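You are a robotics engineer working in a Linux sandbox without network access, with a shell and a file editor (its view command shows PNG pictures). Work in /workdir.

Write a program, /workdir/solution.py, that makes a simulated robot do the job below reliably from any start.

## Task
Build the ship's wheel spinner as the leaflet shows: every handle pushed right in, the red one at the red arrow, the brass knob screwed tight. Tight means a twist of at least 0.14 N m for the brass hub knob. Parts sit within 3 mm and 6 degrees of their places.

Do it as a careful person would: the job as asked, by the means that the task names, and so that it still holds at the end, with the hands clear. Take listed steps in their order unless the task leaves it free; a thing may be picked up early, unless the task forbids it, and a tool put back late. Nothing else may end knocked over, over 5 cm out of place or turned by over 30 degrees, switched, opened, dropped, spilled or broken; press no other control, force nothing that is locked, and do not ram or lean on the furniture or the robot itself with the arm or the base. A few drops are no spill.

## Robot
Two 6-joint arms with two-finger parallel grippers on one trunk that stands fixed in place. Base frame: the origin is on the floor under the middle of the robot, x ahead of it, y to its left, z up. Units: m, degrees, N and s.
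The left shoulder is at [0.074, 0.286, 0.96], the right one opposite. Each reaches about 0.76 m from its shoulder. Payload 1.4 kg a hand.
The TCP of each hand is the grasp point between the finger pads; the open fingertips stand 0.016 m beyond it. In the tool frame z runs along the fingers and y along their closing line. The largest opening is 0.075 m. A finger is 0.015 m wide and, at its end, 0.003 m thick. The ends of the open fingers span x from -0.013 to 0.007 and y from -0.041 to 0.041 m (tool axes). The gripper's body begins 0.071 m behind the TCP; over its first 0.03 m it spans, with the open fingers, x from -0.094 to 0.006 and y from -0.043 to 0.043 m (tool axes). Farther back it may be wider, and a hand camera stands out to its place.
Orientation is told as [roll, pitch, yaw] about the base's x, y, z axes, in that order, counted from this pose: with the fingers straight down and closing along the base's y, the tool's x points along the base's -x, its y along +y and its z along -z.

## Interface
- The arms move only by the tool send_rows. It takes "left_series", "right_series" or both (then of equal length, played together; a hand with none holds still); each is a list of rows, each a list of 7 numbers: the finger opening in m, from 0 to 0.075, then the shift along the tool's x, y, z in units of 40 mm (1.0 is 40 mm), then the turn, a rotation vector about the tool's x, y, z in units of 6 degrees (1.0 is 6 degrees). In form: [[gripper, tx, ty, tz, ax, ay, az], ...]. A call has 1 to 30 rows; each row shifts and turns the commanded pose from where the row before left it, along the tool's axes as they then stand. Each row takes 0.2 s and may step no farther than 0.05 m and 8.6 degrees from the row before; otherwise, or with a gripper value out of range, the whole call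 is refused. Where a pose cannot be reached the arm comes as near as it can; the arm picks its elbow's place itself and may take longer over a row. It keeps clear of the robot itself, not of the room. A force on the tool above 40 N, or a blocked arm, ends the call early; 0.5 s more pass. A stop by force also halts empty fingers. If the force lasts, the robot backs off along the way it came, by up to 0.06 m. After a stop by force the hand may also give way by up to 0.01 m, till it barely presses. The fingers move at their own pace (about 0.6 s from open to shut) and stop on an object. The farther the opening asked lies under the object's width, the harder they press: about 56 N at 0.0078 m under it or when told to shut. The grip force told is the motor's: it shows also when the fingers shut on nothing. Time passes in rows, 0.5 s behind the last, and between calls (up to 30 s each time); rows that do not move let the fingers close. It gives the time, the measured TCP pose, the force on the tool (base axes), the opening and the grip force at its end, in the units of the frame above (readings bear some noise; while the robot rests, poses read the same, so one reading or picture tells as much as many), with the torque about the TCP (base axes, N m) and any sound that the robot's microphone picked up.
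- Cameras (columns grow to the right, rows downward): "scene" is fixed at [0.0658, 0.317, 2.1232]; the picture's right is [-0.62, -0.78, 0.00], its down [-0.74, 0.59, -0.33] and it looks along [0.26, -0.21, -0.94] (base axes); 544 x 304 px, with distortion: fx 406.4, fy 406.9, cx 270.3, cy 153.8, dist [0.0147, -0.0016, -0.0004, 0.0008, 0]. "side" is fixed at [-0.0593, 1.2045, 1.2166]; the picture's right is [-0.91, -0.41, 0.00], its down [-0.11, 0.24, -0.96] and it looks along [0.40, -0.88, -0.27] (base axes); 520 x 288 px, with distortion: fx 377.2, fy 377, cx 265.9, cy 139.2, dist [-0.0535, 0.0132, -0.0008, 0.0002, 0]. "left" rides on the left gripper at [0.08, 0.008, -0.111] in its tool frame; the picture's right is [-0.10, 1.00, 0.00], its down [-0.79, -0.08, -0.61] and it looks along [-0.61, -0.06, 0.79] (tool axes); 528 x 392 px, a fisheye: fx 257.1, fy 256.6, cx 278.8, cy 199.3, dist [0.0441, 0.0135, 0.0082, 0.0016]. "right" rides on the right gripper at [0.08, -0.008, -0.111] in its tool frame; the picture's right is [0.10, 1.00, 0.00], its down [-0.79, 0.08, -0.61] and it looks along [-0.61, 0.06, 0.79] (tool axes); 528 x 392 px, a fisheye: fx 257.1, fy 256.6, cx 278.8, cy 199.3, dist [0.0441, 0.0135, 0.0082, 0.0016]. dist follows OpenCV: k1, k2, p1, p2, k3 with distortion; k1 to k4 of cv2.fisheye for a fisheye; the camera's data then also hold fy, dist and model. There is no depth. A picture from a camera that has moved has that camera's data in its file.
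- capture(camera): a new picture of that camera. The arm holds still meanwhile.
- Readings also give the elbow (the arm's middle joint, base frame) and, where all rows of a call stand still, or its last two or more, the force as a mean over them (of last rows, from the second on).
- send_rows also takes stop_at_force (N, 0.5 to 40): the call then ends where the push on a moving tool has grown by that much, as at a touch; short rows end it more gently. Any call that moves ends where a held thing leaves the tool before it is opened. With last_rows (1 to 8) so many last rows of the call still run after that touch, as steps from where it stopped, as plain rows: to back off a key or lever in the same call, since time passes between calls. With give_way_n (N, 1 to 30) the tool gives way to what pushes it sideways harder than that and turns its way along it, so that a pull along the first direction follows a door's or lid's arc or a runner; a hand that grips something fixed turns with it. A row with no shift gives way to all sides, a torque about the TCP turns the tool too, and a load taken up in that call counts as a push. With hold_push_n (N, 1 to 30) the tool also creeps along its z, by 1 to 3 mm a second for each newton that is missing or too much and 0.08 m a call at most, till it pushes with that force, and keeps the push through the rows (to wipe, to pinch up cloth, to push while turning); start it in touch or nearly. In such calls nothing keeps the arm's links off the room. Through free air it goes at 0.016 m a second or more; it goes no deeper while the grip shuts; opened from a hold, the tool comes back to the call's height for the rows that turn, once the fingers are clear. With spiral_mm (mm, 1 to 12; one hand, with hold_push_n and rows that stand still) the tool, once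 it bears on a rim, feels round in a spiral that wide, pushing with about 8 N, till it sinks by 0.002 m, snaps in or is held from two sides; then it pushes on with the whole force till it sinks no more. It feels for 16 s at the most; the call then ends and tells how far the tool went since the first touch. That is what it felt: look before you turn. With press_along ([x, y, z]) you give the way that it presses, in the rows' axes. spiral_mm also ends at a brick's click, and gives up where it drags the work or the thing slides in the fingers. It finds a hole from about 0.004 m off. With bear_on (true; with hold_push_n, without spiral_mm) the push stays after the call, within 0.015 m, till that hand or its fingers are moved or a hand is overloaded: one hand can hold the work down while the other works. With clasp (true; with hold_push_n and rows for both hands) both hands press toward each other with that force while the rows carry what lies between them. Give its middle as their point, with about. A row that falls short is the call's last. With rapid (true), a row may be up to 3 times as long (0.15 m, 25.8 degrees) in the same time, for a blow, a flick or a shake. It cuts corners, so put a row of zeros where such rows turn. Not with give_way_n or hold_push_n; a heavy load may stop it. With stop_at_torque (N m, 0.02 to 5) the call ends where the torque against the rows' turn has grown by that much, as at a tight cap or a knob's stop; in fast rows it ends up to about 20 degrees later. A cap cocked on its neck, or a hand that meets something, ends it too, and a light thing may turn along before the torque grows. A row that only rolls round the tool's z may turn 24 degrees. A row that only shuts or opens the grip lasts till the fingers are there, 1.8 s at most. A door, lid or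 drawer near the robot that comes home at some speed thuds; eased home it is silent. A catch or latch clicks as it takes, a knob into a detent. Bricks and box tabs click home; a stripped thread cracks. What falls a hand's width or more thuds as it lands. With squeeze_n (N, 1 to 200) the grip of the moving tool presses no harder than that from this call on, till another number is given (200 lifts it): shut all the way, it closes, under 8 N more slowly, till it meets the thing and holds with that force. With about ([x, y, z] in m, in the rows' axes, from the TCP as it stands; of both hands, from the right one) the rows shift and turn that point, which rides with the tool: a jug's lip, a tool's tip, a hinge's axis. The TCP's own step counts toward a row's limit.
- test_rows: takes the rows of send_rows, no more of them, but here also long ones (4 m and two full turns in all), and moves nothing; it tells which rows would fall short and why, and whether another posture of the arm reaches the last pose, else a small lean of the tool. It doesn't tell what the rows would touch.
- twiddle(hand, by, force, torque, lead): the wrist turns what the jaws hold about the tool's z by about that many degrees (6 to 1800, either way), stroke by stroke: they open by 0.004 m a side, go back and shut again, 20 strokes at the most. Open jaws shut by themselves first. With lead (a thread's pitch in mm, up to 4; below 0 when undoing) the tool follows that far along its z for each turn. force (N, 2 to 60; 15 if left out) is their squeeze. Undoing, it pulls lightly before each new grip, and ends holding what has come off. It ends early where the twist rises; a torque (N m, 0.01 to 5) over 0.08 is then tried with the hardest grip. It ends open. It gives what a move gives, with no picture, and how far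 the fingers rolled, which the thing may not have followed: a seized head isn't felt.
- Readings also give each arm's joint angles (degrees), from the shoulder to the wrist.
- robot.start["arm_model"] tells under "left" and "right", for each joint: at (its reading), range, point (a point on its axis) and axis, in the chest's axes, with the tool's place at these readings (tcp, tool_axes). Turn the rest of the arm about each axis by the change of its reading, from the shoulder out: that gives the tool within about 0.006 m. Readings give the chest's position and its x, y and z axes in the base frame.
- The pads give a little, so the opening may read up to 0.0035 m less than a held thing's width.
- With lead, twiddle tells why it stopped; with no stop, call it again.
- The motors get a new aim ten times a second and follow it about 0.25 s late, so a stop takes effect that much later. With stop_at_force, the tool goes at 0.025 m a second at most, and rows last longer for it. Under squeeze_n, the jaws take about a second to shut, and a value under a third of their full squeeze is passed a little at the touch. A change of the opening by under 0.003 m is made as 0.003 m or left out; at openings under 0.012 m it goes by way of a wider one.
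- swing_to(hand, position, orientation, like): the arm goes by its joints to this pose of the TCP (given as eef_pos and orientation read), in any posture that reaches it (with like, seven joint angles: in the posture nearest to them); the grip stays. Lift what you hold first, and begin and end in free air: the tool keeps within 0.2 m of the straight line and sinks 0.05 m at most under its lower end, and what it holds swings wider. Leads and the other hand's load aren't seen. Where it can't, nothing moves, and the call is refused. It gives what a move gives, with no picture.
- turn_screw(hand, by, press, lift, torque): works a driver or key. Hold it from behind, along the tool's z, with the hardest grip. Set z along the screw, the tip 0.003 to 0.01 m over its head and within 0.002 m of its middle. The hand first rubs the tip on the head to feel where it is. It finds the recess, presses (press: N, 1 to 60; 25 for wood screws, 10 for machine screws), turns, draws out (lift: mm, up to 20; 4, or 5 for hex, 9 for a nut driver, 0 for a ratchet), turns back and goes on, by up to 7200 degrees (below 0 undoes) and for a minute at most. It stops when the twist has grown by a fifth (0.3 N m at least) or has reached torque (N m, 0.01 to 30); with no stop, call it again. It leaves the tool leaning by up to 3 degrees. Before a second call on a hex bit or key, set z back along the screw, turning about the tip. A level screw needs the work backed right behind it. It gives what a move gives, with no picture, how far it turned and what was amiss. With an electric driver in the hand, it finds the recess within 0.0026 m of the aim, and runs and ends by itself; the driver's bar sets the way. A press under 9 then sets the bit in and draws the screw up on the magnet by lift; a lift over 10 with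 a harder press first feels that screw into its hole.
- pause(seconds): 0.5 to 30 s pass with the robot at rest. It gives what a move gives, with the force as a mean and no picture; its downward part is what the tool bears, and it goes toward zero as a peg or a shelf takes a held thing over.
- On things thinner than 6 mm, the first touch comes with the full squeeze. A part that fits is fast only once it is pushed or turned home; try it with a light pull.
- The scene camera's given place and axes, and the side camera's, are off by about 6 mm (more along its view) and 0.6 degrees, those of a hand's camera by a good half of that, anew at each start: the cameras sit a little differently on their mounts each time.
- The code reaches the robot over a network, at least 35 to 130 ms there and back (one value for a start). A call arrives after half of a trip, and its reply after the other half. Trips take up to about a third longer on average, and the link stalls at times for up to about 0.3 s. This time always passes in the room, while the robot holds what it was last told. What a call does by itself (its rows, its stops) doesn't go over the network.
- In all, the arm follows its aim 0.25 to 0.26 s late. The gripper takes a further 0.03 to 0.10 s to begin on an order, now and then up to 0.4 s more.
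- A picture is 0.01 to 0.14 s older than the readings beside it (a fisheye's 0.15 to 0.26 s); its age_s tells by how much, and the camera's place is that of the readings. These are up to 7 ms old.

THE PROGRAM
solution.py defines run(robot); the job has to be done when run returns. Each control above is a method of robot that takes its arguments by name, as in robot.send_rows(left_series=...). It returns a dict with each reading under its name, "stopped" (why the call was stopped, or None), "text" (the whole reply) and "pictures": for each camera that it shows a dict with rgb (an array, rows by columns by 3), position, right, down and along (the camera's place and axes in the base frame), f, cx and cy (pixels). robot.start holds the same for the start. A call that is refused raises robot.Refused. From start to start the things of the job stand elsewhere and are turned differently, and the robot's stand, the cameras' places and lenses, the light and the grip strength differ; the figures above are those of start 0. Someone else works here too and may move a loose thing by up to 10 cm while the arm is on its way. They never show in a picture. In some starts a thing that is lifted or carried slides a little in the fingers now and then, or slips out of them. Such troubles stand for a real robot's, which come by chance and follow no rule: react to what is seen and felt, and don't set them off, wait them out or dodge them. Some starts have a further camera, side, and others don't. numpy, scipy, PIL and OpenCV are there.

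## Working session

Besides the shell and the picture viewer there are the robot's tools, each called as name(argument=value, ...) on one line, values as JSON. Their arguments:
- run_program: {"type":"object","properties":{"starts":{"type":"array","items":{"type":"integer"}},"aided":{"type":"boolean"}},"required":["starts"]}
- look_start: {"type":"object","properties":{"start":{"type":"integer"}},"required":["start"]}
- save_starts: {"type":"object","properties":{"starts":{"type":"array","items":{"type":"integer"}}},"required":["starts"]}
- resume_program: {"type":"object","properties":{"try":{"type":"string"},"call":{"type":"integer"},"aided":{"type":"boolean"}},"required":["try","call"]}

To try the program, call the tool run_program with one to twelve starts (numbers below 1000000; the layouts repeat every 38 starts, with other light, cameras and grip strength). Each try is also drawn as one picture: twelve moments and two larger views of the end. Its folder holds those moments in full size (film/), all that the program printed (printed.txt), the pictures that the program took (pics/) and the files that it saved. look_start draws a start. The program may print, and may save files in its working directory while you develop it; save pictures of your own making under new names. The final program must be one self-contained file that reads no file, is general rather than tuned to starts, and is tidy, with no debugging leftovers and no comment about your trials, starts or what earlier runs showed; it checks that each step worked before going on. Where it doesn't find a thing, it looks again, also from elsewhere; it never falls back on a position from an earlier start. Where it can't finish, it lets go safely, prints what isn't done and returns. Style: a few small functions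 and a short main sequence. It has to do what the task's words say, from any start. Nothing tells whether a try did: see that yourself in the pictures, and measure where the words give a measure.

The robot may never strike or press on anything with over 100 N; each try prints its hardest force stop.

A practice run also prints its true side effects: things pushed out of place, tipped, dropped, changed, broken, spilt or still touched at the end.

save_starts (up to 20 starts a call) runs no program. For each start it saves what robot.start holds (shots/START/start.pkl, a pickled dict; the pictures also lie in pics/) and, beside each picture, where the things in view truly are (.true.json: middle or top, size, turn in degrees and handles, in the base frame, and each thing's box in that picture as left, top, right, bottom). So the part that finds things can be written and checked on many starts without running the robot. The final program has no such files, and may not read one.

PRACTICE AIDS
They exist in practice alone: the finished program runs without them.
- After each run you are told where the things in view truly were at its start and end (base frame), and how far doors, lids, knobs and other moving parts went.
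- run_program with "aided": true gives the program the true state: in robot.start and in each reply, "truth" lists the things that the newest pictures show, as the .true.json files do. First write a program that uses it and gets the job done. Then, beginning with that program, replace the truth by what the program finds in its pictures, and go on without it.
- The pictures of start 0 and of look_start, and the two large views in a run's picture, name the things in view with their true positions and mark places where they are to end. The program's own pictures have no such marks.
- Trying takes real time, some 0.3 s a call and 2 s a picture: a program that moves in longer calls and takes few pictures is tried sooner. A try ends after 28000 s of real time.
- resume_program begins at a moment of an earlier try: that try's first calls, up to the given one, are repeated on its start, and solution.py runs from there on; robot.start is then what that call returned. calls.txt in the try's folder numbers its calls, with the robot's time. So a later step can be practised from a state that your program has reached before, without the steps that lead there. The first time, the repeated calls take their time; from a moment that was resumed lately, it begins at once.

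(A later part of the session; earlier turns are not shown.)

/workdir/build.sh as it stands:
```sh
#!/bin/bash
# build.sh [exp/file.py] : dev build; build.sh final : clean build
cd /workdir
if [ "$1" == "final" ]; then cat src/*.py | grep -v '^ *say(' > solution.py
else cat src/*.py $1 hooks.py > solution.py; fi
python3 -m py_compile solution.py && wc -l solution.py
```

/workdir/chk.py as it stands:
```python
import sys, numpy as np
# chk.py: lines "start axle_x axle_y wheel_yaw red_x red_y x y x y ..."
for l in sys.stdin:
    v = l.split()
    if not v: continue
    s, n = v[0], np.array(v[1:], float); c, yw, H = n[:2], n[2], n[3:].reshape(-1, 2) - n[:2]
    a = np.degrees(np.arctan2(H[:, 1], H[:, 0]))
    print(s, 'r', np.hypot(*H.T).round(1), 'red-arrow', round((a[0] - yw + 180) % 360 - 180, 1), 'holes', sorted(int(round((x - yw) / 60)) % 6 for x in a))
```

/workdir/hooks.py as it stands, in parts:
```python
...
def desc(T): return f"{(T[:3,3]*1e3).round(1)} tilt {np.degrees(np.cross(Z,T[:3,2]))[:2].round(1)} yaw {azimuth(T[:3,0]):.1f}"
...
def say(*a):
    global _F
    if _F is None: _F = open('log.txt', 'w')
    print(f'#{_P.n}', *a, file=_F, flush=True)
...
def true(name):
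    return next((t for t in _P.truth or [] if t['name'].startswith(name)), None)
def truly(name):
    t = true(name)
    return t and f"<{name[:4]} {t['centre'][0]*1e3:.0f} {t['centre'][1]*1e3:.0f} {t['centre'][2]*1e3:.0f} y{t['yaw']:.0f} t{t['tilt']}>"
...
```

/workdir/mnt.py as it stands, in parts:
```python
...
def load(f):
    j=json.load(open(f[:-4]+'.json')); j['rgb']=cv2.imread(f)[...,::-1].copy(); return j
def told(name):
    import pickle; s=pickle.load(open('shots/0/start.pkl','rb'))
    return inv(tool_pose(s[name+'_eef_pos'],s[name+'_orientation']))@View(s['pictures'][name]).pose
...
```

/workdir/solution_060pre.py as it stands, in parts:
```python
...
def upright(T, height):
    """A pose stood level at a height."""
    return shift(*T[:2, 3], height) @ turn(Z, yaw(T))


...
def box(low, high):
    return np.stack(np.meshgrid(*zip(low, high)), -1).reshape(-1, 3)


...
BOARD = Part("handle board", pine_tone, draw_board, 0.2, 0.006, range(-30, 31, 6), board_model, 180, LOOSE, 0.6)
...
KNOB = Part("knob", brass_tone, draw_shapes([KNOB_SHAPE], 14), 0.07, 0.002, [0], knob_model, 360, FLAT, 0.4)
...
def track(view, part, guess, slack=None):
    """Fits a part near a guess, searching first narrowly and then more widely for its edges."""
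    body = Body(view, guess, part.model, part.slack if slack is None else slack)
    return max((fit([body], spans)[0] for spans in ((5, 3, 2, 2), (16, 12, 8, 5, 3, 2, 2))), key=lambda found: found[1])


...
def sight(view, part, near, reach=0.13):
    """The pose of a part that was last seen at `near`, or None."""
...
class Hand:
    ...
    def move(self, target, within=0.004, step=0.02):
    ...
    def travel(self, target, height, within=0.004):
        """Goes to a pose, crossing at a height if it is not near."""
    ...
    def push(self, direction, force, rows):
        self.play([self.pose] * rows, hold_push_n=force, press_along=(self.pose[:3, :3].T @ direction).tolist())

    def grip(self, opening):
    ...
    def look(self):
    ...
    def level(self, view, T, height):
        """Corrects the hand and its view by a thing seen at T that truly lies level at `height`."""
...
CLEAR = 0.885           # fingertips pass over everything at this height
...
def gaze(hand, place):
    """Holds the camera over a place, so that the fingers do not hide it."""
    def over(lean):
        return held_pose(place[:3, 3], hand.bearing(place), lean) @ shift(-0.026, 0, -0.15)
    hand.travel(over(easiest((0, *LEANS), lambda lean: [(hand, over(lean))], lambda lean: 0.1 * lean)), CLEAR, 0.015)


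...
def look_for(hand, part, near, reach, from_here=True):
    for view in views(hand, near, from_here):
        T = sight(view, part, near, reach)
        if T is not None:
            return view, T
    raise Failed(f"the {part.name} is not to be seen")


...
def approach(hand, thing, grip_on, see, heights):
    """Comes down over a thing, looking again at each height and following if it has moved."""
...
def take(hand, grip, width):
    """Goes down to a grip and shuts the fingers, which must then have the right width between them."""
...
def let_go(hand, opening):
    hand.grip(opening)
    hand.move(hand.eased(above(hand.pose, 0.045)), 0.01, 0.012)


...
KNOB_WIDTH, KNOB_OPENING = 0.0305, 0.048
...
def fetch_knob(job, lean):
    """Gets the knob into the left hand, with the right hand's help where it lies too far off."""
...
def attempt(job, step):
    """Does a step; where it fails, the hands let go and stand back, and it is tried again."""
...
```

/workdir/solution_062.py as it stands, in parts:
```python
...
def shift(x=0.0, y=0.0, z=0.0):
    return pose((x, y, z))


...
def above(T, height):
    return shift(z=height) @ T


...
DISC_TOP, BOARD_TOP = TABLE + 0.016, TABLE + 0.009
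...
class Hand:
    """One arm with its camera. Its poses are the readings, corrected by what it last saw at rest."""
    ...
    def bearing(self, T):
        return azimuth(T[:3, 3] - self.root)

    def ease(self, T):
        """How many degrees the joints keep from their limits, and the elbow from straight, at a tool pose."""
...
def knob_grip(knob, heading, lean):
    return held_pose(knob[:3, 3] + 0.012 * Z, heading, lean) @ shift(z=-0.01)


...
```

View /workdir/runs/063_start296/film.png

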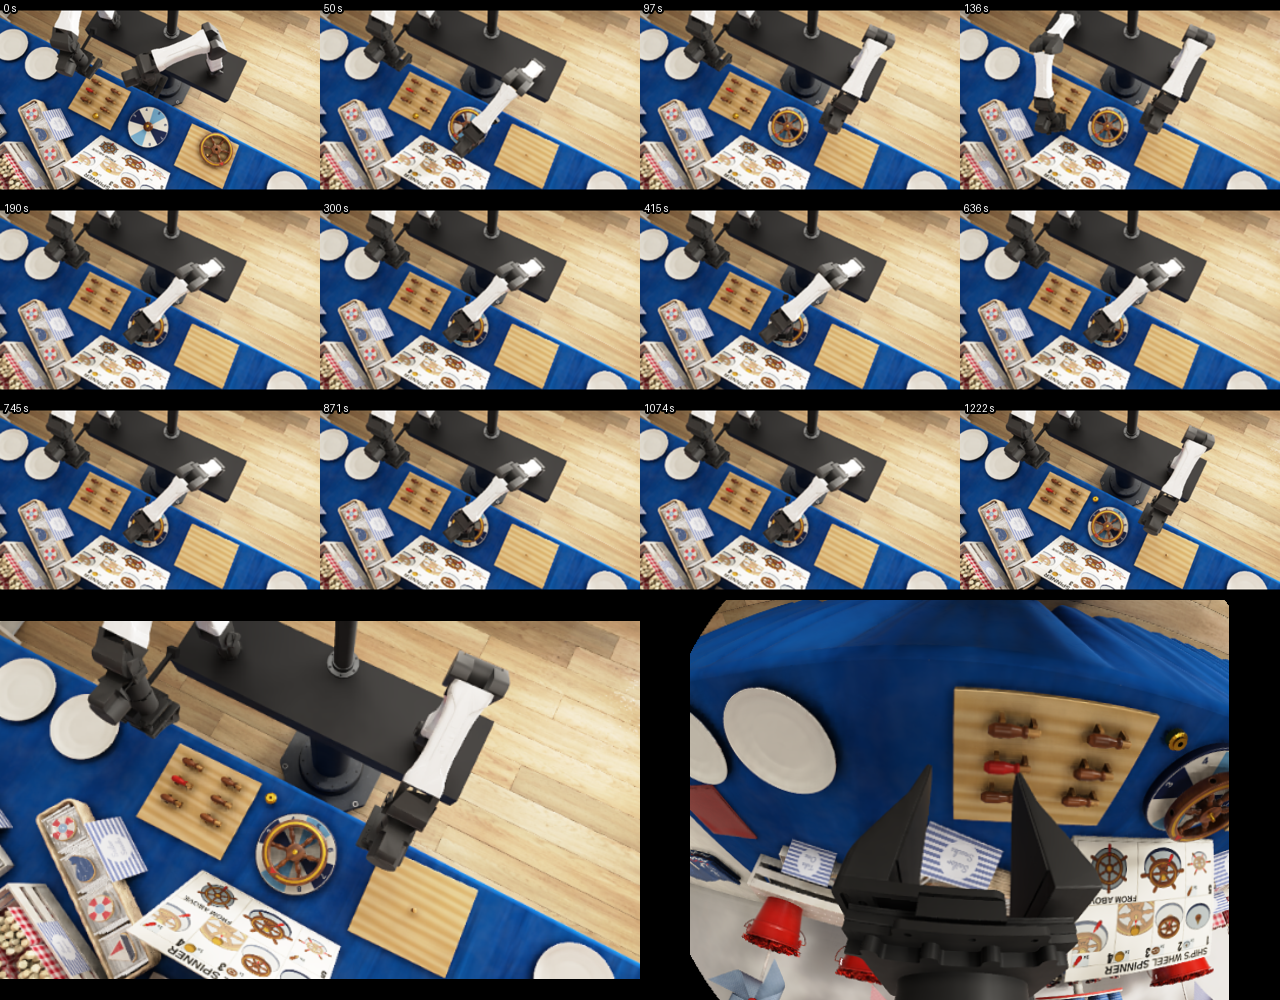

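```bash
cd /workdir && cat sheet.py && cat hooks.py && ls runs/063_start296/pics | wc -l && ls runs/063_start296/pics | grep png | tr '\n' ' ' | head -c 3000; echo; cut -c1-200 runs/063_start296/calls.txt | sed -n 1,12p; ls; ls exp
```

```text
import sys,glob,json,cv2,numpy as np
# sheet.py run cam first last step cols [crop]
d=glob.glob('runs/'+sys.argv[1])[0]; cam=sys.argv[2]
fs=sorted(glob.glob(d+f'/pics/*_{cam}.png'),key=lambda f:int(f.split('/')[-1].split('_')[0]))
num=lambda f:int(f.split('/')[-1].split('_')[0])
fs=[f for f in fs if int(sys.argv[3])<=num(f)<=int(sys.argv[4])][::int(sys.argv[5])]
cols=int(sys.argv[6]); crop=list(map(int,sys.argv[7].split(','))) if len(sys.argv)>7 else [0,0,528,392]
w=1500//cols; ims=[]
for f in fs:
    i=cv2.imread(f)[crop[1]:crop[3],crop[0]:crop[2]]; i=cv2.resize(i,(w,int(w*i.shape[0]/i.shape[1])),interpolation=cv2.INTER_AREA if w<i.shape[1] else cv2.INTER_CUBIC)
    cv2.putText(i,str(num(f)),(3,14),0,0.5,(0,255,0),1); ims.append(i)
while len(ims)%cols: ims.append(ims[0]*0)
cv2.imwrite('v/a.png',np.vstack([np.hstack(ims[k:k+cols]) for k in range(0,len(ims),cols)])); print(len(fs))


# ======== dev hooks
import pickle as _pk, time as _time, traceback as _tb
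np.set_printoptions(precision=4, suppress=True, linewidth=200)
_LOG = dict(calls=[], fits=[], notes=[])
def desc(T): return f"{(T[:3,3]*1e3).round(1)} tilt {np.degrees(np.cross(Z,T[:3,2]))[:2].round(1)} yaw {azimuth(T[:3,0]):.1f}"
class _Proxy:
    def __init__(s, r): s._r = r; s.n = 0; s.start = r.start; s.Refused = r.Refused; s.last = r.start
    def __getattr__(s, k):
        f = getattr(s._r, k)
        def g(**a):
            s.n += 1
            try: r = f(**a)
            except s.Refused as e:
                say(f'  {k} REFUSED {e}'); _LOG['calls'].append((s.n, k, a, dict(text=str(e)))); raise
            _LOG['calls'].append((s.n, k, a, {x: y for x, y in r.items() if x != 'pictures'}))
            if k != 'capture': s.last = r
            else: s.truth = r.get('truth'); s.pic = s.n
            if r.get('stopped') and VERBOSE: say(f'  {k} stopped: {str(r["stopped"])[:160]}')
            return r
        return g
VERBOSE = True
_fit = fit
def fit(bodies, spans, common=FIXED):
    res = _fit(bodies, spans, common)
    for (view, guess, model, slack), (T, q) in zip(bodies, res):
        if hasattr(view, 'tag') and getattr(model, '__name__', '') != 'fingers_model':
            _LOG['fits'].append(dict(tag=view.tag, pose=view.pose.copy(), clear=cv2.imencode('.png', np.uint8(view.clear * 255))[1], guess=guess, T=T, q=q, model=getattr(model, '__name__', '?'), joint=len(bodies) > 1))
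    return res
_look = Hand.look
def _look2(self, *a, **k):
    v = _look(self, *a, **k); v.tag = (self.robot.n, self.name)
    _LOG['notes'].append(dict(tag=v.tag, pose=v.pose.copy(), tool=self.pose, read=self.read, mount=self.mount, width=self.width, truth=self.robot.truth))
    return v
Hand.look = _look2
_F = None
def say(*a):
    global _F
    if _F is None: _F = open('log.txt', 'w')
    print(f'#{_P.n}', *a, file=_F, flush=True)
_attempt = attempt
def attempt(job, step):
    _LOG.setdefault('jobs', {})[_P.n] = dict({k: v for k, v in vars(job).items() if k not in ('left', 'right')},
        **{h.name: {k: (list(v) if k == 'mounts' else copy(v)) for k, v in vars(h).items() if k != 'robot'} for h in (job.left, job.right)})
    return _attempt(job, step)
def saved_job(robot, run, n):
    d = _pk.load(open(f'/workdir/runs/{run}/log.pkl', 'rb'))['jobs'][n]; job = Job.__new__(Job); vars(job).update(d)
    for name in ('left', 'right'):
        h = Hand.__new__(Hand); vars(h).update(d[name]); h.robot = robot; h.note(robot.start); setattr(job, name, h)
    return job
_run = run
def run(robot):
    global _P
    _P = _Proxy(robot); t = _time.process_time()
    try: _run(_P)
    except Exception: print(_tb.format_exc())
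    print('calls', _P.n, 'cpu', round(_time.process_time() - t), 'robot time', _P.last.get('time_s'))
    _pk.dump(_LOG, open('log.pkl', 'wb'))

def restore(robot, run, n):
    log = _pk.load(open(f'/workdir/runs/{run}/log.pkl', 'rb')); hands = []
    model = _pk.load(open('/workdir/shots/0/start.pkl', 'rb'))
    for name in ('left', 'right'):
        note = [x for x in log['notes'] if x['tag'][1] == name and x['tag'][0] <= n][-1]
        h = Hand.__new__(Hand); h.robot, h.name = robot, name
        h.root = np.array(model["chest position"]) + np.array(model["arm_model"][name]["point"][0]) * [1, 1, 0]
        h.tilt = note['tool'][:3, :3] @ note['read'][:3, :3].T; h.offset = note['tool'][:3, 3] - note['read'][:3, 3]
        h.mount = h.told_mount = note['mount']; h.mounts = [(2, h.mount)] * 30
        rows = [c[2][name + '_series'] for c in log['calls'] if c[0] <= n and name + '_series' in c[2]]
        h.opening = rows[-1][-1][0] if rows else OPEN
        h.note(robot.start); hands.append(h)
    return hands, log
def true(name):
    return next((t for t in _P.truth or [] if t['name'].startswith(name)), None)
def truly(name):
    t = true(name)
    return t and f"<{name[:4]} {t['centre'][0]*1e3:.0f} {t['centre'][1]*1e3:.0f} {t['centre'][2]*1e3:.0f} y{t['yaw']:.0f} t{t['tilt']}>"
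def truly_in():
    w = true('ship'); H = [t for t in _P.truth or [] if 'wheel handle' in t['name']]
    if not w or not H: return ''
    d = [np.array(t['centre']) - w['centre'] for t in H]
    return '<depths ' + ' '.join(f'{117 - np.hypot(*v[:2]) * 1e3:.1f}/{v[2]*1e3:.0f}' for v in d if np.hypot(*v[:2]) < .17) + '>'

def restore_job(robot, run, n):
    "a job from the fits of a logged run, at call n"
    (L, R), log = restore(robot, run, n)
    job = Job.__new__(Job); job.left, job.right = L, R
    F = [f for f in log['fits'] if f['tag'][0] <= n]
    base, wheel = [[f for f in F if f['model'] == m and f['joint']][-1]['T'] for m in ('base_model', 'wheel_model')]
    job.base = upright(base, DISC_TOP); job.wheel = job.base @ inv(base) @ wheel
    job.board = job.front = upright([f for f in F if f['model'] == 'board_model'][-1]['T'], BOARD_TOP)
    job.fallen, job.started, job.handles, job.knob = None, 0, 0, None
    L.held = R.held = None
    return job, log
def told():
    return ' | '.join(l[:260] for l in _P.last['text'].split('\n') if l and not l.startswith(('left', 'right', 'time', 'chest', 'truth')))
334
000_left.png 000_right.png 000_scene.png 000_side.png 003_right.png 008_left.png 012_left.png 017_left.png 020_left.png 027_left.png 034_left.png 037_left.png 041_left.png 044_left.png 051_left.png 057_left.png 061_left.png 068_left.png 071_left.png 075_left.png 081_left.png 087_right.png 092_right.png 095_right.png 1006_left.png 100_right.png 1011_left.png 1019_left.png 1026_left.png 1032_left.png 1040_left.png 1045_left.png 110_right.png 115_right.png 118_right.png 126_right.png 141_left.png 144_left.png 150_left.png 155_left.png 159_left.png 163_left.png 170_left.png 178_left.png 186_left.png 192_left.png 203_left.png 213_left.png 224_left.png 231_left.png 236_left.png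 241_left.png 248_left.png 253_left.png 261_left.png 266_left.png 275_left.png 281_left.png 290_left.png 295_left.png 307_left.png 316_left.png 323_left.png 333_left.png 342_left.png 355_left.png 358_left.png 361_left.png 366_left.png 372_left.png 375_left.png 379_left.png 386_left.png 394_left.png 401_left.png 410_left.png 416_left.png 422_left.png 427_left.png 434_left.png 445_left.png 450_left.png 457_left.png 465_left.png 478_left.png 481_left.png 484_left.png 488_left.png 493_left.png 496_left.png 501_left.png 507_left.png 513_left.png 520_left.png 526_left.png 533_left.png 542_left.png 547_left.png 551_left.png 557_left.png 565_left.png 574_left.png 583_left.png 592_left.png 603_left.png 608_left.png 620_left.png 629_left.png 641_left.png 648_left.png 653_left.png 659_left.png 667_left.png 673_left.png 684_left.png 688_left.png 692_left.png 698_left.png 703_left.png 706_left.png 711_left.png 720_left.png 727_left.png 734_left.png 739_left.png 744_left.png 753_left.png 758_left.png 766_left.png 771_left.png 777_left.png 782_left.png 789_left.png 795_left.png 800_left.png 806_left.png 812_left.png 819_left.png 825_left.png 832_left.png 842_left.png 847_left.png 855_left.png 862_left.png 873_left.png 876_left.png 879_left.png 883_left.png 889_left.png 892_left.png 896_left.png 901_left.png 907_left.png 918_left.png 922_left.png 929_left.png 936_left.png 942_left.png 947_left.png 953_left.png 959_left.png 965_left.png 972_left.png 977_left.png 986_left.png 990_left.png 996_left.png 
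1 3.0 s send_rows
2 4.0 s pause
3 4.1 s capture
4 7.0 s send_rows
5 9.8 s send_rows
6 10.8 s pause
7 10.9 s capture
8 22.3 s send_rows
9 23.4 s pause
10 23.4 s capture
11 30.8 s send_rows
12 31.6 s send_rows
__pycache__
board5.pkl
build.sh
calls.py
chk.py
dev.py
disc5.pkl
e1.py
ed.py
edge.py
exp
h1.py
h10.py
h11.pkl
h11.py
h12.pkl
h12.py
h13.py
h14.py
h2.py
h3.py
h4.py
h5.pkl
h5.py
h6.py
h7.py
h8.py
h9.py
hk.py
hooks.py
jumps.py
k1.py
k2.py
k3.py
k4.py
k5.py
k6.py
k7.py
k8.py
k9.py
layouts.py
lg.py
mm.py
mnt.py
mnt2.py
mnt3.py
mont.py
pics
runs
sh.py
sheet.py
shots
solution.py
solution_037.py
solution_042.py
solution_048.py
solution_058.py
solution_060pre.py
solution_062.py
spot.py
spot2.py
src
src_v1
src_v2
src_v3
src_v4
src_v5
src_v6
st.py
start0
t1.py
t10.py
t11.py
t12.py
t13.py
t14.py
t15.py
t16.py
t2.py
t3.py
t4.py
t5.py
t6.py
t7.py
t8.py
t9.py
tt.py
up.py
v
wheel5.pkl
creep.py
faults.py
handle.py
held.py
insert.py
knob.py
last.py
moved.py
peck.py
refuse.py
screw.py
screw2.py
spiral.py
steps.py
stud.py
survey.py
tight.py
under.py
wheel.py
```

```bash
cd /workdir && python3 chk.py <<'EOF'
293 523 120 -81 539 20 601 184 428 156 618 84 507 220 444 56
294 475 153 -71 507 57 541 229 375 173 574 133 443 249 408 76
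295 430 141 -71 464 45 496 218 331 160 530 121 397 236 363 65
297 454 157 -69 491 62 517 236 354 172 555 141 418 251 391 78
298 484 178 -74 512 81 554 251 386 202 583 155 455 275 414 105
299 517 196 -73 546 100 587 269 418 220 615 173 487 293 447 123
300 523 62 -82 537 -39 603 125 429 100 617 23 509 162 444 0
301 523 196 -76 549 97 595 267 425 222 620 169 497 293 450 125
302 498 135 -77 521 36 573 203 402 164 595 105 477 234 425 66
303 460 119 -74 489 22 530 192 361 144 558 95 432 217 390 46
304 521 104 -83 534 3 603 164 428 143 615 64 509 204 440 43
EOF
```

```text
293 r [101.3 100.9 101.6 101.6 101.3 101.7] red-arrow 0.1 holes [0, 1, 2, 3, 4, 5]
294 r [101.2 100.7 102.  101.  101.2 102.1] red-arrow -0.6 holes [0, 1, 2, 3, 4, 5]
295 r [101.8 101.4 100.8 102.  100.6 101.3] red-arrow 0.5 holes [0, 1, 2, 3, 4, 5]
297 r [102.  101.  101.1 102.3 100.7 101. ] red-arrow 0.3 holes [0, 1, 2, 3, 4, 5]
298 r [101.  101.1 100.9 101.6 101.2 101.1] red-arrow 0.1 holes [0, 1, 2, 3, 4, 5]
299 r [100.3 101.1 101.9 100.7 101.5 101.1] red-arrow -0.2 holes [0, 1, 2, 3, 4, 5]
300 r [102.  101.8 101.4 101.8 101.  100.4] red-arrow -0.1 holes [0, 1, 2, 3, 4, 5]
301 r [102.4 101.1 101.4 100.7 100.4 101.8] red-arrow 0.7 holes [0, 1, 2, 3, 4, 5]
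302 r [101.6 101.2 100.3 101.5 101.2 100.4] red-arrow 0.1 holes [0, 1, 2, 3, 4, 5]
303 r [101.2 101.1 102.1 100.9 101.9 101.1] red-arrow 0.6 holes [0, 1, 2, 3, 4, 5]
304 r [101.8 101.6 100.8 102.2 100.7 101.4] red-arrow 0.3 holes [0, 1, 2, 3, 4, 5]
```

```bash
cd /workdir && python3 sheet.py 063_start296 right 85 130 1 4 && cp v/a.png v/b.png && python3 sheet.py 063_start296 left 140 245 1 4 130,20,430,260 && sed -n 75,165p runs/063_start296/calls.txt | tr '\n' ';' | cut -c1-2500
```

```text
8
16
75 104.7 s send_rows;76 105.8 s pause;77 105.9 s capture;78 107.4 s send_rows;79 108.4 s pause;80 108.5 s capture;81 110.2 s send_rows;82 111.6 s send_rows;83 112.7 s pause;84 112.8 s capture;85 114.2 s send_rows;86 116.2 s send_rows;87 117.6 s send_rows;88 119.0 s send_rows;89 122.6 s send_rows;90 125.8 s send_rows;91 126.8 s pause;92 126.9 s capture;93 129.2 s send_rows;94 130.2 s send_rows;95 131.3 s pause;96 131.3 s capture;97 133.2 s send_rows;98 134.3 s pause;99 134.4 s capture;100 136.3 s send_rows;101 137.1 s send_rows;102 137.9 s send_rows;103 138.7 s send_rows;104 140.1 s send_rows;105 141.1 s pause;106 141.2 s capture;107 142.8 s send_rows;108 145.6 s send_rows;109 146.7 s send_rows;110 149.3 s send_rows;111 150.7 s send_rows;112 152.2 s send_rows;113 153.7 s send_rows;114 157.3 s send_rows;115 161.3 s send_rows;116 162.3 s send_rows;117 163.4 s pause;118 163.4 s capture;119 166.5 s send_rows;120 167.6 s pause;121 167.6 s capture;122 170.1 s send_rows;123 170.9 s send_rows;124 172.3 s send_rows;125 173.3 s pause;126 173.4 s capture;127 175.3 s send_rows;128 177.7 s send_rows;129 178.8 s send_rows;130 179.8 s pause;131 179.9 s capture;132 182.1 s send_rows;133 183.2 s pause;134 183.2 s capture;135 185.0 s send_rows;136 187.2 s send_rows;137 188.3 s pause;138 188.3 s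 capture;139 190.1 s send_rows;140 190.8 s send_rows;141 191.6 s send_rows;142 193.8 s send_rows;143 194.9 s pause;144 195.0 s capture;145 196.9 s send_rows;146 197.7 s send_rows;147 198.5 s send_rows;148 199.4 s send_rows;149 201.6 s send_rows;150 202.7 s pause;151 202.7 s capture;152 204.7 s send_rows;153 205.5 s send_rows;154 206.3 s send_rows;155 207.1 s send_rows;156 207.9 s send_rows;157 210.1 s send_rows;158 211.2 s pause;159 211.2 s capture;160 213.6 s send_rows;161 214.3 s send_rows;162 216.5 s send_rows;163 217.6 s pause;164 217.7 s capture;165 219.8 s send_rows;
```

View /workdir/v/b.png

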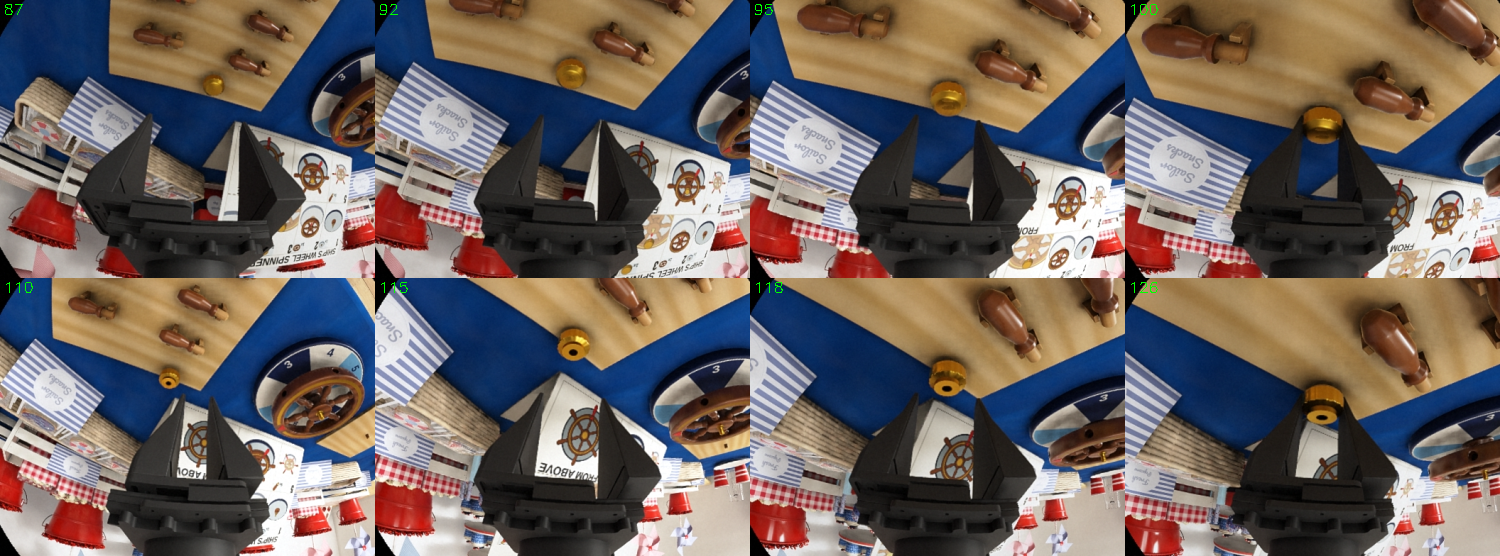

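View /workdir/v/a.png

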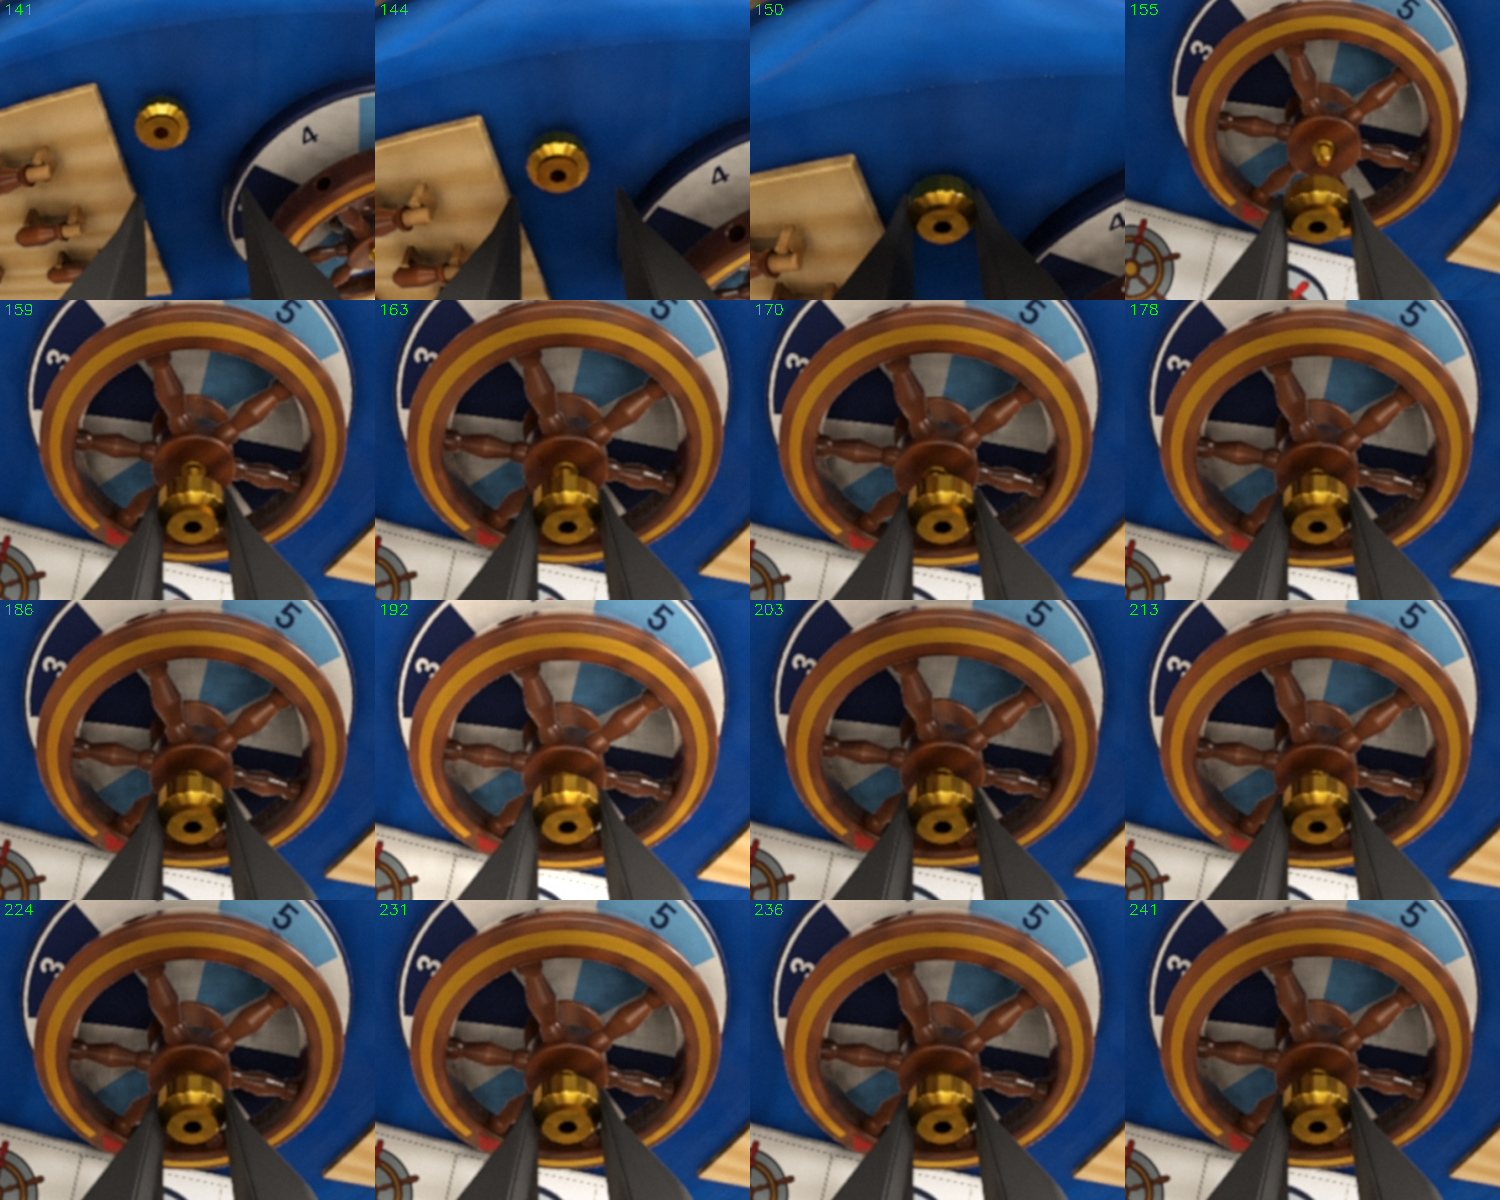

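```bash
cd /workdir && for d in runs/0[3-6]*_start*; do if grep -qi "slipped" $d/printed.txt $d/log.txt 2>/dev/null; then echo "$d: $(grep -ih -m2 slipped $d/printed.txt $d/log.txt 2>/dev/null | head -2 | cut -c1-110 | tr '\n' '|')"; fi; done | tail -40; cat exp/faults.py | head -40; grep -n "say(" src/h_knob.py | cut -c1-170; cat ed.py
```

```text
runs/031_start79: #79 FAILED fit_knob a part slipped out of the fingers|
runs/031_start91: #114 FAILED fit_knob a part slipped out of the fingers|
runs/033_start0: #109 FAILED fit_knob a part slipped out of the fingers|#369 FAILED fit_handle a part slipped out of the fingers|
runs/033_start1: #21 FAILED mount_wheel a part slipped out of the fingers|#46 FAILED mount_wheel a part slipped out of the fingers|
runs/033_start10: #285 FAILED fit_handle a part slipped out of the fingers|#383 FAILED fit_handle a part slipped out of the fingers|
runs/033_start11: #29 FAILED mount_wheel a part slipped out of the fingers|#399 FAILED fit_handle a part slipped out of the fingers|
runs/033_start12: #70 FAILED fit_knob a part slipped out of the fingers|#364 FAILED fit_handle a part slipped out of the fingers|
runs/033_start2: #28 FAILED mount_wheel a part slipped out of the fingers|#406 FAILED fit_handle a part slipped out of the fingers|
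runs/033_start3: #64 FAILED fit_knob a part slipped out of the fingers|#323 FAILED fit_handle a part slipped out of the fingers|
runs/033_start4: #90 FAILED fit_knob a part slipped out of the fingers|#382 FAILED fit_handle a part slipped out of the fingers|
runs/033_start5: #64 FAILED fit_knob a part slipped out of the fingers|
runs/033_start6: #27 FAILED mount_wheel a part slipped out of the fingers|#412 FAILED fit_handle a part slipped out of the fingers|
runs/033_start7: #105 FAILED fit_knob a part slipped out of the fingers|
runs/033_start9: #45 FAILED mount_wheel a part slipped out of the fingers|#589 FAILED fit_handle a part slipped out of the fingers|
runs/034_start2: #389 FAILED fit_handle a part slipped out of the fingers|
runs/034_start21: #412 FAILED fit_handle a part slipped out of the fingers|
runs/034_start23: #532 FAILED fit_handle a part slipped out of the fingers|
runs/035_start74: #23 FAILED mount_wheel a part slipped out of the fingers|
runs/039_start158: Trying again, because a part slipped out of the fingers.|#108 FAILED fit_knob a part slipped out of the fingers|
runs/040_start91: Trying again, because a part slipped out of the fingers.|#23 FAILED mount_wheel a part slipped out of the fingers|
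runs/042_start221: Trying again, because a part slipped out of the fingers.|
runs/043_start231: Trying again, because a part slipped out of the fingers.|
runs/049_start249: Trying again, because a part slipped out of the fingers.|
runs/058_start268: Trying again, because a part slipped out of the fingers.|
runs/059_start277: Trying again, because a part slipped out of the fingers.|
runs/063_start294: Trying again, because a part slipped out of the fingers.|
runs/063_start296: Trying again, because a part slipped out of the fingers.|
runs/063_start298: Trying again, because a part slipped out of the fingers.|


# ======== fault injection
import glob as _glob
FAULTS = {
    0: [('wheel', 'lift'), ('knob', 0.5), (0, 'lift'), (2, 0.5)],
    1: [('wheel', 0.45), (0, 0.5), (3, 'hole')],
    2: [('wheel', 0.95), (1, 'hole')],
    3: [('knob', 0.95), (0, 'hole'), (1, 'lift')],
    4: [('wheel', 'slide'), ('knob', 0.25), (0, 0.9), (4, 0.25)],
    5: [('knob', 0.7), (1, 0.75), (2, 'lift')],
    6: [('wheel', 0.2), (0, 0.3), (5, 'hole')],
    7: [('knob', 'stud'), (0, 'slide'), (1, 'along'), (2, 'hole')],
    9: [('wheel', 'seat'), (0, 'along'), (1, 'slide'), (3, 0.6)],
    10: [('knob', 'slide'), (0, 'lift'), (1, 0.1), (2, 0.95)],
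    11: [('wheel', 0.7), ('knob', 'lift'), (1, 0.4)],
    12: [('knob', 0.85), (0, 0.7), (1, 'hole')],
}
_S = dict(todo=None, now=None)
_attempt0 = attempt
def attempt(job, step):
    if _S['todo'] is None:
        here = job.left.robot.start['left_eef_pos']
        start = [int(p.split('/')[-2]) for p in _glob.glob('/workdir/shots/*/start.pkl')
                 if np.allclose(_pk.load(open(p, 'rb'))['left_eef_pos'], here, atol=3e-4)]
        _S['todo'] = dict(FAULTS.get(start[0], [])); say('faults', start, _S['todo'])
    _S['job'] = job
    _S['now'] = _S['todo'].pop({'mount_wheel': 'wheel', 'fit_knob': 'knob', 'fit_handle': job.handles}.get(step.__name__), None)
    return _attempt0(job, step)
def _drop(hand):
    say('INJECT drop', _S['now'], desc(hand.pose @ hand.held)); _S['now'] = None
    hand.robot.send_rows(**{f'{hand.name}_series': [[hand.width + 0.014, 0, 0, 0, 0, 0, 0]] * 3})
    hand.note(hand.robot.send_rows(**{f'{hand.name}_series': [[0, 0, 0, 0, 0, 0, 0]] * 3}))
_play = Hand.play
def _play2(self, path, **options):
    f = _S['now']
    if f is not None and self.held is not None:
        up = self.read[2, 3] - self.taken_at[2, 3]
        if f == 'lift' and path[-1][2, 3] - self.pose[2, 3] > 0.015:
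            _play(self, [above(self.pose, 0.007), above(self.pose, 0.014)]); _drop(self); path = self.line(path[-1])
51:                say('  knob', desc(job.knob), truly('brass'))
74:        say('heading', round(heading - hand.bearing(job.knob)))
81:    say('  held', desc(hand.held))
107:    say('pass', lean, desc(spot))
151:    say('  over stud', round(share, 2), desc(shift(*-on_axle(job, 0)[:3, 3]) @ knob), truly('brass'))
172:        say('  hover', desc(shift(*-place[:3, 3]) @ hand.pose @ hand.held))
187:    say('  knob height', round(share, 2), round(knob[2, 3] - DISC_TOP, 4), truly('brass'))
201:    say('twist', degrees, hand.stopped and hand.stopped[:50])
233:    say('lean, swing', lean, swing)
def sub(f,a,b,c=1):
    s=open('src/'+f).read(); assert a in s,(f,a); open('src/'+f,'w').write(s.replace(a,b,c))
def cut(f,a,b,new):
    "replace from a up to (not including) b (None: the end)"
    s=open('src/'+f).read(); i=s.index(a); j=len(s) if b is None else s.index(b,i); open('src/'+f,'w').write(s[:i]+new+s[j:])
```

```bash
cd /workdir && cat > fl1.py <<'EOF'
import pickle, json, glob, numpy as np
exec(open('solution_062.py').read())
class R: pass
rows=[]
for d in sorted(glob.glob('shots/*'), key=lambda s:int(s.split('/')[-1]))[:38]:
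    st = pickle.load(open(d+'/start.pkl','rb'))
    T={}
    for f in glob.glob(d+'/pics/*.true.json'):
        j=json.load(open(f)); j = j if isinstance(j,list) else j.get('things', j)
        for t in j: T[t['name']]=t
    if 'wheel board' not in T: continue
    h=Hand.__new__(Hand); h.root=np.array(st['chest position'])+np.array(st['arm_model']['left']['point'][0])*[1,1,0]; h.tilt=np.eye(3); h.offset=np.zeros(3)
    c=np.array(T['wheel board']['centre']); b=np.array(T['numbered spinner base']['centre'])
    out=[]
    for dx in (-0.05,-0.07):
        spot=shift(c[0]+dx,c[1],BOARD_TOP)
        best=max((min(h.ease(above(knob_grip(spot,h.bearing(spot)+a,l),hh)) for l in (-45,-20,0,20,45) for hh in (0,0.04)),a) for a in range(-110,111,10))
        out.append((round(best[0]),best[1]))
    print(d, c[:2].round(2), T['wheel board'].get('size'), (c-b)[:2].round(2), out)
EOF
python3 fl1.py | cut -c1-150
```

```text
shots/3 [0.41 0.42] [0.27, 0.24, 0.023] [0.04 0.32] [(18, 80), (17, -80)]
shots/8 [0.45 0.56] [0.27, 0.24, 0.023] [0.04 0.34] [(11, 90), (10, -90)]
shots/9 [0.45 0.45] [0.27, 0.24, 0.023] [-0.01  0.3 ] [(14, -80), (17, 80)]
shots/13 [0.49 0.45] [0.27, 0.24, 0.023] [-0.02  0.34] [(10, 90), (10, 80)]
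shots/16 [0.44 0.45] [0.27, 0.24, 0.023] [-0.    0.32] [(15, 80), (17, -80)]
shots/18 [0.45 0.47] [0.27, 0.24, 0.023] [-0.04  0.29] [(12, 80), (15, 80)]
shots/21 [0.4  0.41] [0.27, 0.24, 0.023] [-0.01  0.32] [(18, 80), (16, 80)]
shots/22 [0.4  0.36] [0.27, 0.24, 0.023] [-0.    0.35] [(16, 80), (18, 70)]
shots/25 [0.39 0.36] [0.27, 0.24, 0.023] [-0.01  0.3 ] [(16, 70), (19, 70)]
shots/26 [0.4  0.34] [0.27, 0.24, 0.023] [0.  0.3] [(16, 70), (18, 70)]
shots/28 [0.46 0.46] [0.27, 0.24, 0.023] [-0.01  0.33] [(11, 80), (14, 80)]
shots/30 [0.45 0.47] [0.27, 0.24, 0.023] [-0.01  0.34] [(12, 80), (15, 80)]
shots/32 [0.46 0.46] [0.27, 0.24, 0.023] [-0.02  0.3 ] [(11, -80), (14, 80)]
```

```bash
cd /workdir && rm -rf src_v7 && cp -r src src_v7 && cat > exp/flip.py <<'EOF'


# ======== experiment: tip the knob
def fit_knob(job):
    hand = job.left
    fetch_knob(job, 20)
    attempt(job, flip_test)

def shots(hand):
    hand.robot.capture(camera='side'); hand.robot.capture(camera='scene'); say('   truth', truly('brass'))

def flip_test(job):
    hand = job.left
    board = hand.level(*look_for(hand, BOARD, shift(0.46, 0.45, BOARD_TOP), 0.2, False), BOARD_TOP)
    spot = upright(board, BOARD_TOP) @ shift(-0.07)
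    say('board', desc(board))
    heading = hand.bearing(spot) - 80
    lean = np.degrees(np.arccos(-hand.held[2, 2]))
    T = knob_grip(spot, heading, lean)
    hand.travel(shift(*(above(spot, 0.015) - T @ hand.held)[:3, 3]) @ T, CLEAR)
    hand.push(-Z, 3, 10)
    let_go(hand, KNOB_OPENING)
    knob = spot
    def see(T):
        nonlocal board
        view = hand.look()
        b = sight(view, BOARD, board)
        if b is not None: board = hand.level(view, b, BOARD_TOP)
        K, share = track(view, KNOB, T)
        say('  see', b is not None, round(share, 2), desc(K), truly('brass'))
        return K
    for k in range(2):
        knob = approach(hand, knob, lambda T: knob_grip(T, heading, -45), see, (0.07, 0.03))
        take(hand, knob_grip(knob, heading, -45), KNOB_WIDTH)
        hand.look(); shots(hand)
        hand.move(above(hand.pose, 0.03), 0.01)
        hand.move(above(knob_grip(knob, heading, 45), 0.02), 0.004)
        hand.push(-Z, 3, 10)
        say('  down', desc(hand.pose), told())
        hand.look(); shots(hand)
        hand.grip(KNOB_OPENING)
        hand.look(); shots(hand)
        hand.move(above(hand.pose, 0.045), 0.01, 0.012)
        hand.look(); shots(hand)
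    gaze(hand, knob); hand.look(); shots(hand)
    raise SystemError('end of the test')
EOF
./build.sh exp/flip.py
```

```text
1691 solution.py
```

run_program(starts=[296], aided=true)

```text
start 296: the program ran to its end; ended at 211 s after 176 calls; force stops 0; side effects: none; picture: runs/064_start296/film.png
truly, at the start (base frame, m): numbered spinner base middle [0.467, 0.125, 0.797], turned -102.0 degrees; ship wheel middle [0.405, 0.495, 0.78], turned 45.0 degrees; wheel handle middle [0.381, -0.125, 0.788], turned 173.0 degrees; wheel handle middle [0.383, -0.25, 0.788], turned 173.0 degrees; wheel handle middle [0.439, -0.124, 0.788], turned 173.0 degrees; red wheel handle middle [0.441, -0.249, 0.788], turned 173.0 degrees; wheel handle middle [0.497, -0.123, 0.788], turned 173.0 degrees; wheel handle middle [0.499, -0.248, 0.788], turned 173.0 degrees; brass hub knob middle [0.549, -0.155, 0.781], turned -89.0 degrees; handle board middle [0.462, -0.187, 0.773], turned -89.0 degrees; striped menu card middle [0.677, -0.304, 0.799], turned -121.0 degrees; side plate middle [0.43, -0.59, 0.77], turned -90.0 degrees
truly, at the end (base frame, m): numbered spinner base middle [0.467, 0.125, 0.797], turned -102.0 degrees; ship wheel middle [0.467, 0.125, 0.811], turned -22.0 degrees; wheel handle middle [0.381, -0.125, 0.788], turned 180.0 degrees; wheel handle middle [0.383, -0.25, 0.788], turned 180.0 degrees; wheel handle middle [0.439, -0.124, 0.788], turned 180.0 degrees; red wheel handle middle [0.441, -0.249, 0.788], turned 180.0 degrees; wheel handle middle [0.497, -0.123, 0.788], turned 180.0 degrees; wheel handle middle [0.499, -0.248, 0.788], turned 180.0 degrees; brass hub knob middle [0.386, 0.444, 0.781], turned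 141.0 degrees; wheel board middle [0.454, 0.467, 0.771], turned -87.0 degrees; handle board middle [0.462, -0.187, 0.773], turned -89.0 degrees; striped menu card middle [0.694, 0.506, 0.802], turned -55.0 degrees; wrapped whale biscuit middle [0.719, 0.601, 0.831], turned -53.0 degrees; wrapped whale biscuit middle [0.648, 0.697, 0.813], turned -54.0 degrees; wrapped lifebuoy biscuit middle [0.716, 0.6, 0.813], turned -55.0 degrees; wrapped sailboat biscuit middle [0.718, 0.601, 0.795], turned -52.0 degrees
Traceback (most recent call last):
  File "solution.py", line 1650, in run
    try: _run(_P)
         ~~~~^^^^
  File "solution.py", line 1543, in run
    attempt(job, steps[0])
    ~~~~~~~^^^^^^^^^^^^^^^
  File "solution.py", line 1640, in attempt
    return _attempt(job, step)
  File "solution.py", line 1525, in attempt
    return step(job)
  File "solution.py", line 1555, in fit_knob
    attempt(job, flip_test)
    ~~~~~~~^^^^^^^^^^^^^^^^
  File "solution.py", line 1640, in attempt
    return _attempt(job, step)
  File "solution.py", line 1525, in attempt
    return step(job)
  File "solution.py", line 1594, in flip_test
    raise SystemError('end of the test')
SystemError: end of the test

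calls 176 cpu 24 robot time 211.2
```

```bash
cd /workdir && cp solution_062.py solution.py && d=$(ls -d runs/*_start296 | tail -1) && echo $d && tail -32 $d/log.txt | cut -c1-190; ls $d/pics | grep png | tail -42 | tr '\n' ' '
```

```text
runs/064_start296
#78   knob [376.6 -15.3 760. ] tilt [0. 0.] yaw 1.5 <bras 376 -11 772 y-64 t0>
#81     wheel 0.79 [471.5 116.9 822. ] tilt [-0.  -0.2] yaw -84.3
#81     base 1.0 [470.2 116.9 776.8] tilt [ 0.2 -0.4] yaw -35.6
#81   spinner [ 0.1  0.2 46.1] tilt [-0.1  0.2] yaw -48.7 <numb 467 125 797 y-102 t0> <ship 467 125 811 y-22 t0>
#81     knob 0.91 [374.8 -17.4 760. ] tilt [0. 0.] yaw 0.7
#81   knob [374.8 -17.4 760. ] tilt [0. 0.] yaw 0.8 <bras 376 -11 772 y-64 t0>
#83 take 0.0305 0.0017
#85   held [ 4.7  0.  20. ] tilt [  0.1 -19.6] yaw 133.5
#85 == flip_test
#89     handle board 0.93 [456.5 472.9 767.5] tilt [ 1.5 -1.1] yaw 1.3
#89 board [453.5 468.8 769. ] tilt [0. 0.] yaw 1.3
#97     handle board 1.0 [448.9 465.6 765.4] tilt [-0.8  1.5] yaw 2.1
#97   see True 0.74 [380.9 464.6 769. ] tilt [0. 0.] yaw 1.4 <bras 383 464 781 y-73 t0>
#100     handle board 1.0 [451.9 466.2 768.4] tilt [-0.1  0.1] yaw 2.1
#100   see True 0.71 [381. 464. 769.] tilt [0. 0.] yaw 1.8 <bras 383 464 781 y-73 t0>
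#109 take 0.03 0.0024
#113    truth <bras 386 466 782 y-70 t0>
#119   down [376.4 468.  794.1] tilt [32.6 24.8] yaw 126.9 
#123    truth <bras 387 450 785 y-147 t91>
#128    truth <bras 387 450 784 y-143 t90>
#133    truth <bras 387 450 784 y-143 t90>
#136     handle board 0.99 [451.9 467.1 769.5] tilt [ 0.1 -0. ] yaw 2.1
#136   see True 0.37 [383. 453. 769.] tilt [0. 0.] yaw 1.7 <bras 387 450 784 y-143 t90>
#139     handle board 0.99 [452.2 466.2 768.4] tilt [-0.1  0. ] yaw 2.1
#139   see True 0.36 [384.  451.7 769. ] tilt [0. 0.] yaw 1.8 <bras 387 450 784 y-143 t90>
#148 take 0.0302 0.0016
#152    truth <bras 391 452 785 y-143 t90>
#157   down [379.3 459.3 794.4] tilt [31.7 23.5] yaw 127.3 
#161    truth <bras 387 445 787 y141 t177>
#166    truth <bras 386 444 781 y141 t180>
#171    truth <bras 386 444 781 y141 t180>
#176    truth <bras 386 444 781 y141 t180>
050_left.png 054_left.png 060_left.png 066_right.png 071_right.png 074_right.png 079_right.png 094_left.png 097_left.png 102_left.png 107_left.png 116_left.png 120_left.png 132_left.png 133_side.png 134_scene.png 143_left.png 144_side.png 145_scene.png 148_left.png 149_side.png 150_scene.png 153_left.png 154_side.png 155_scene.png 158_left.png 161_left.png 173_left.png 174_side.png 175_scene.png 183_left.png 184_side.png 185_scene.png 188_left.png 189_side.png 190_scene.png 193_left.png 194_side.png 195_scene.png 198_left.png 199_side.png 200_scene.png 
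```

```bash
cd /workdir && python3 - <<'EOF'
import cv2, numpy as np
d='runs/064_start296/pics/'
def c(n,box,w=375):
    i=cv2.imread(d+n+'.png')[box[1]:box[3],box[0]:box[2]]; i=cv2.resize(i,(w,280),interpolation=cv2.INTER_CUBIC); cv2.putText(i,n,(3,14),0,.5,(0,255,0),1); return i
L=(190,60,370,195); S=(60,110,330,288)
rows=[[c('134_scene',(0,0,544,304)),c('133_side',(0,0,520,288)),c('144_side',(0,0,520,288)),c('143_left',(0,0,528,392))],
[c('107_left',L),c('120_left',L),c('132_left',L),c('161_left',L)],
[c('158_left',L),c('173_left',L),c('198_left',L),c('153_left',L)]]
cv2.imwrite('v/a.png',np.vstack([np.hstack(r) for r in rows]))
EOF
```

```text
(no output)
```

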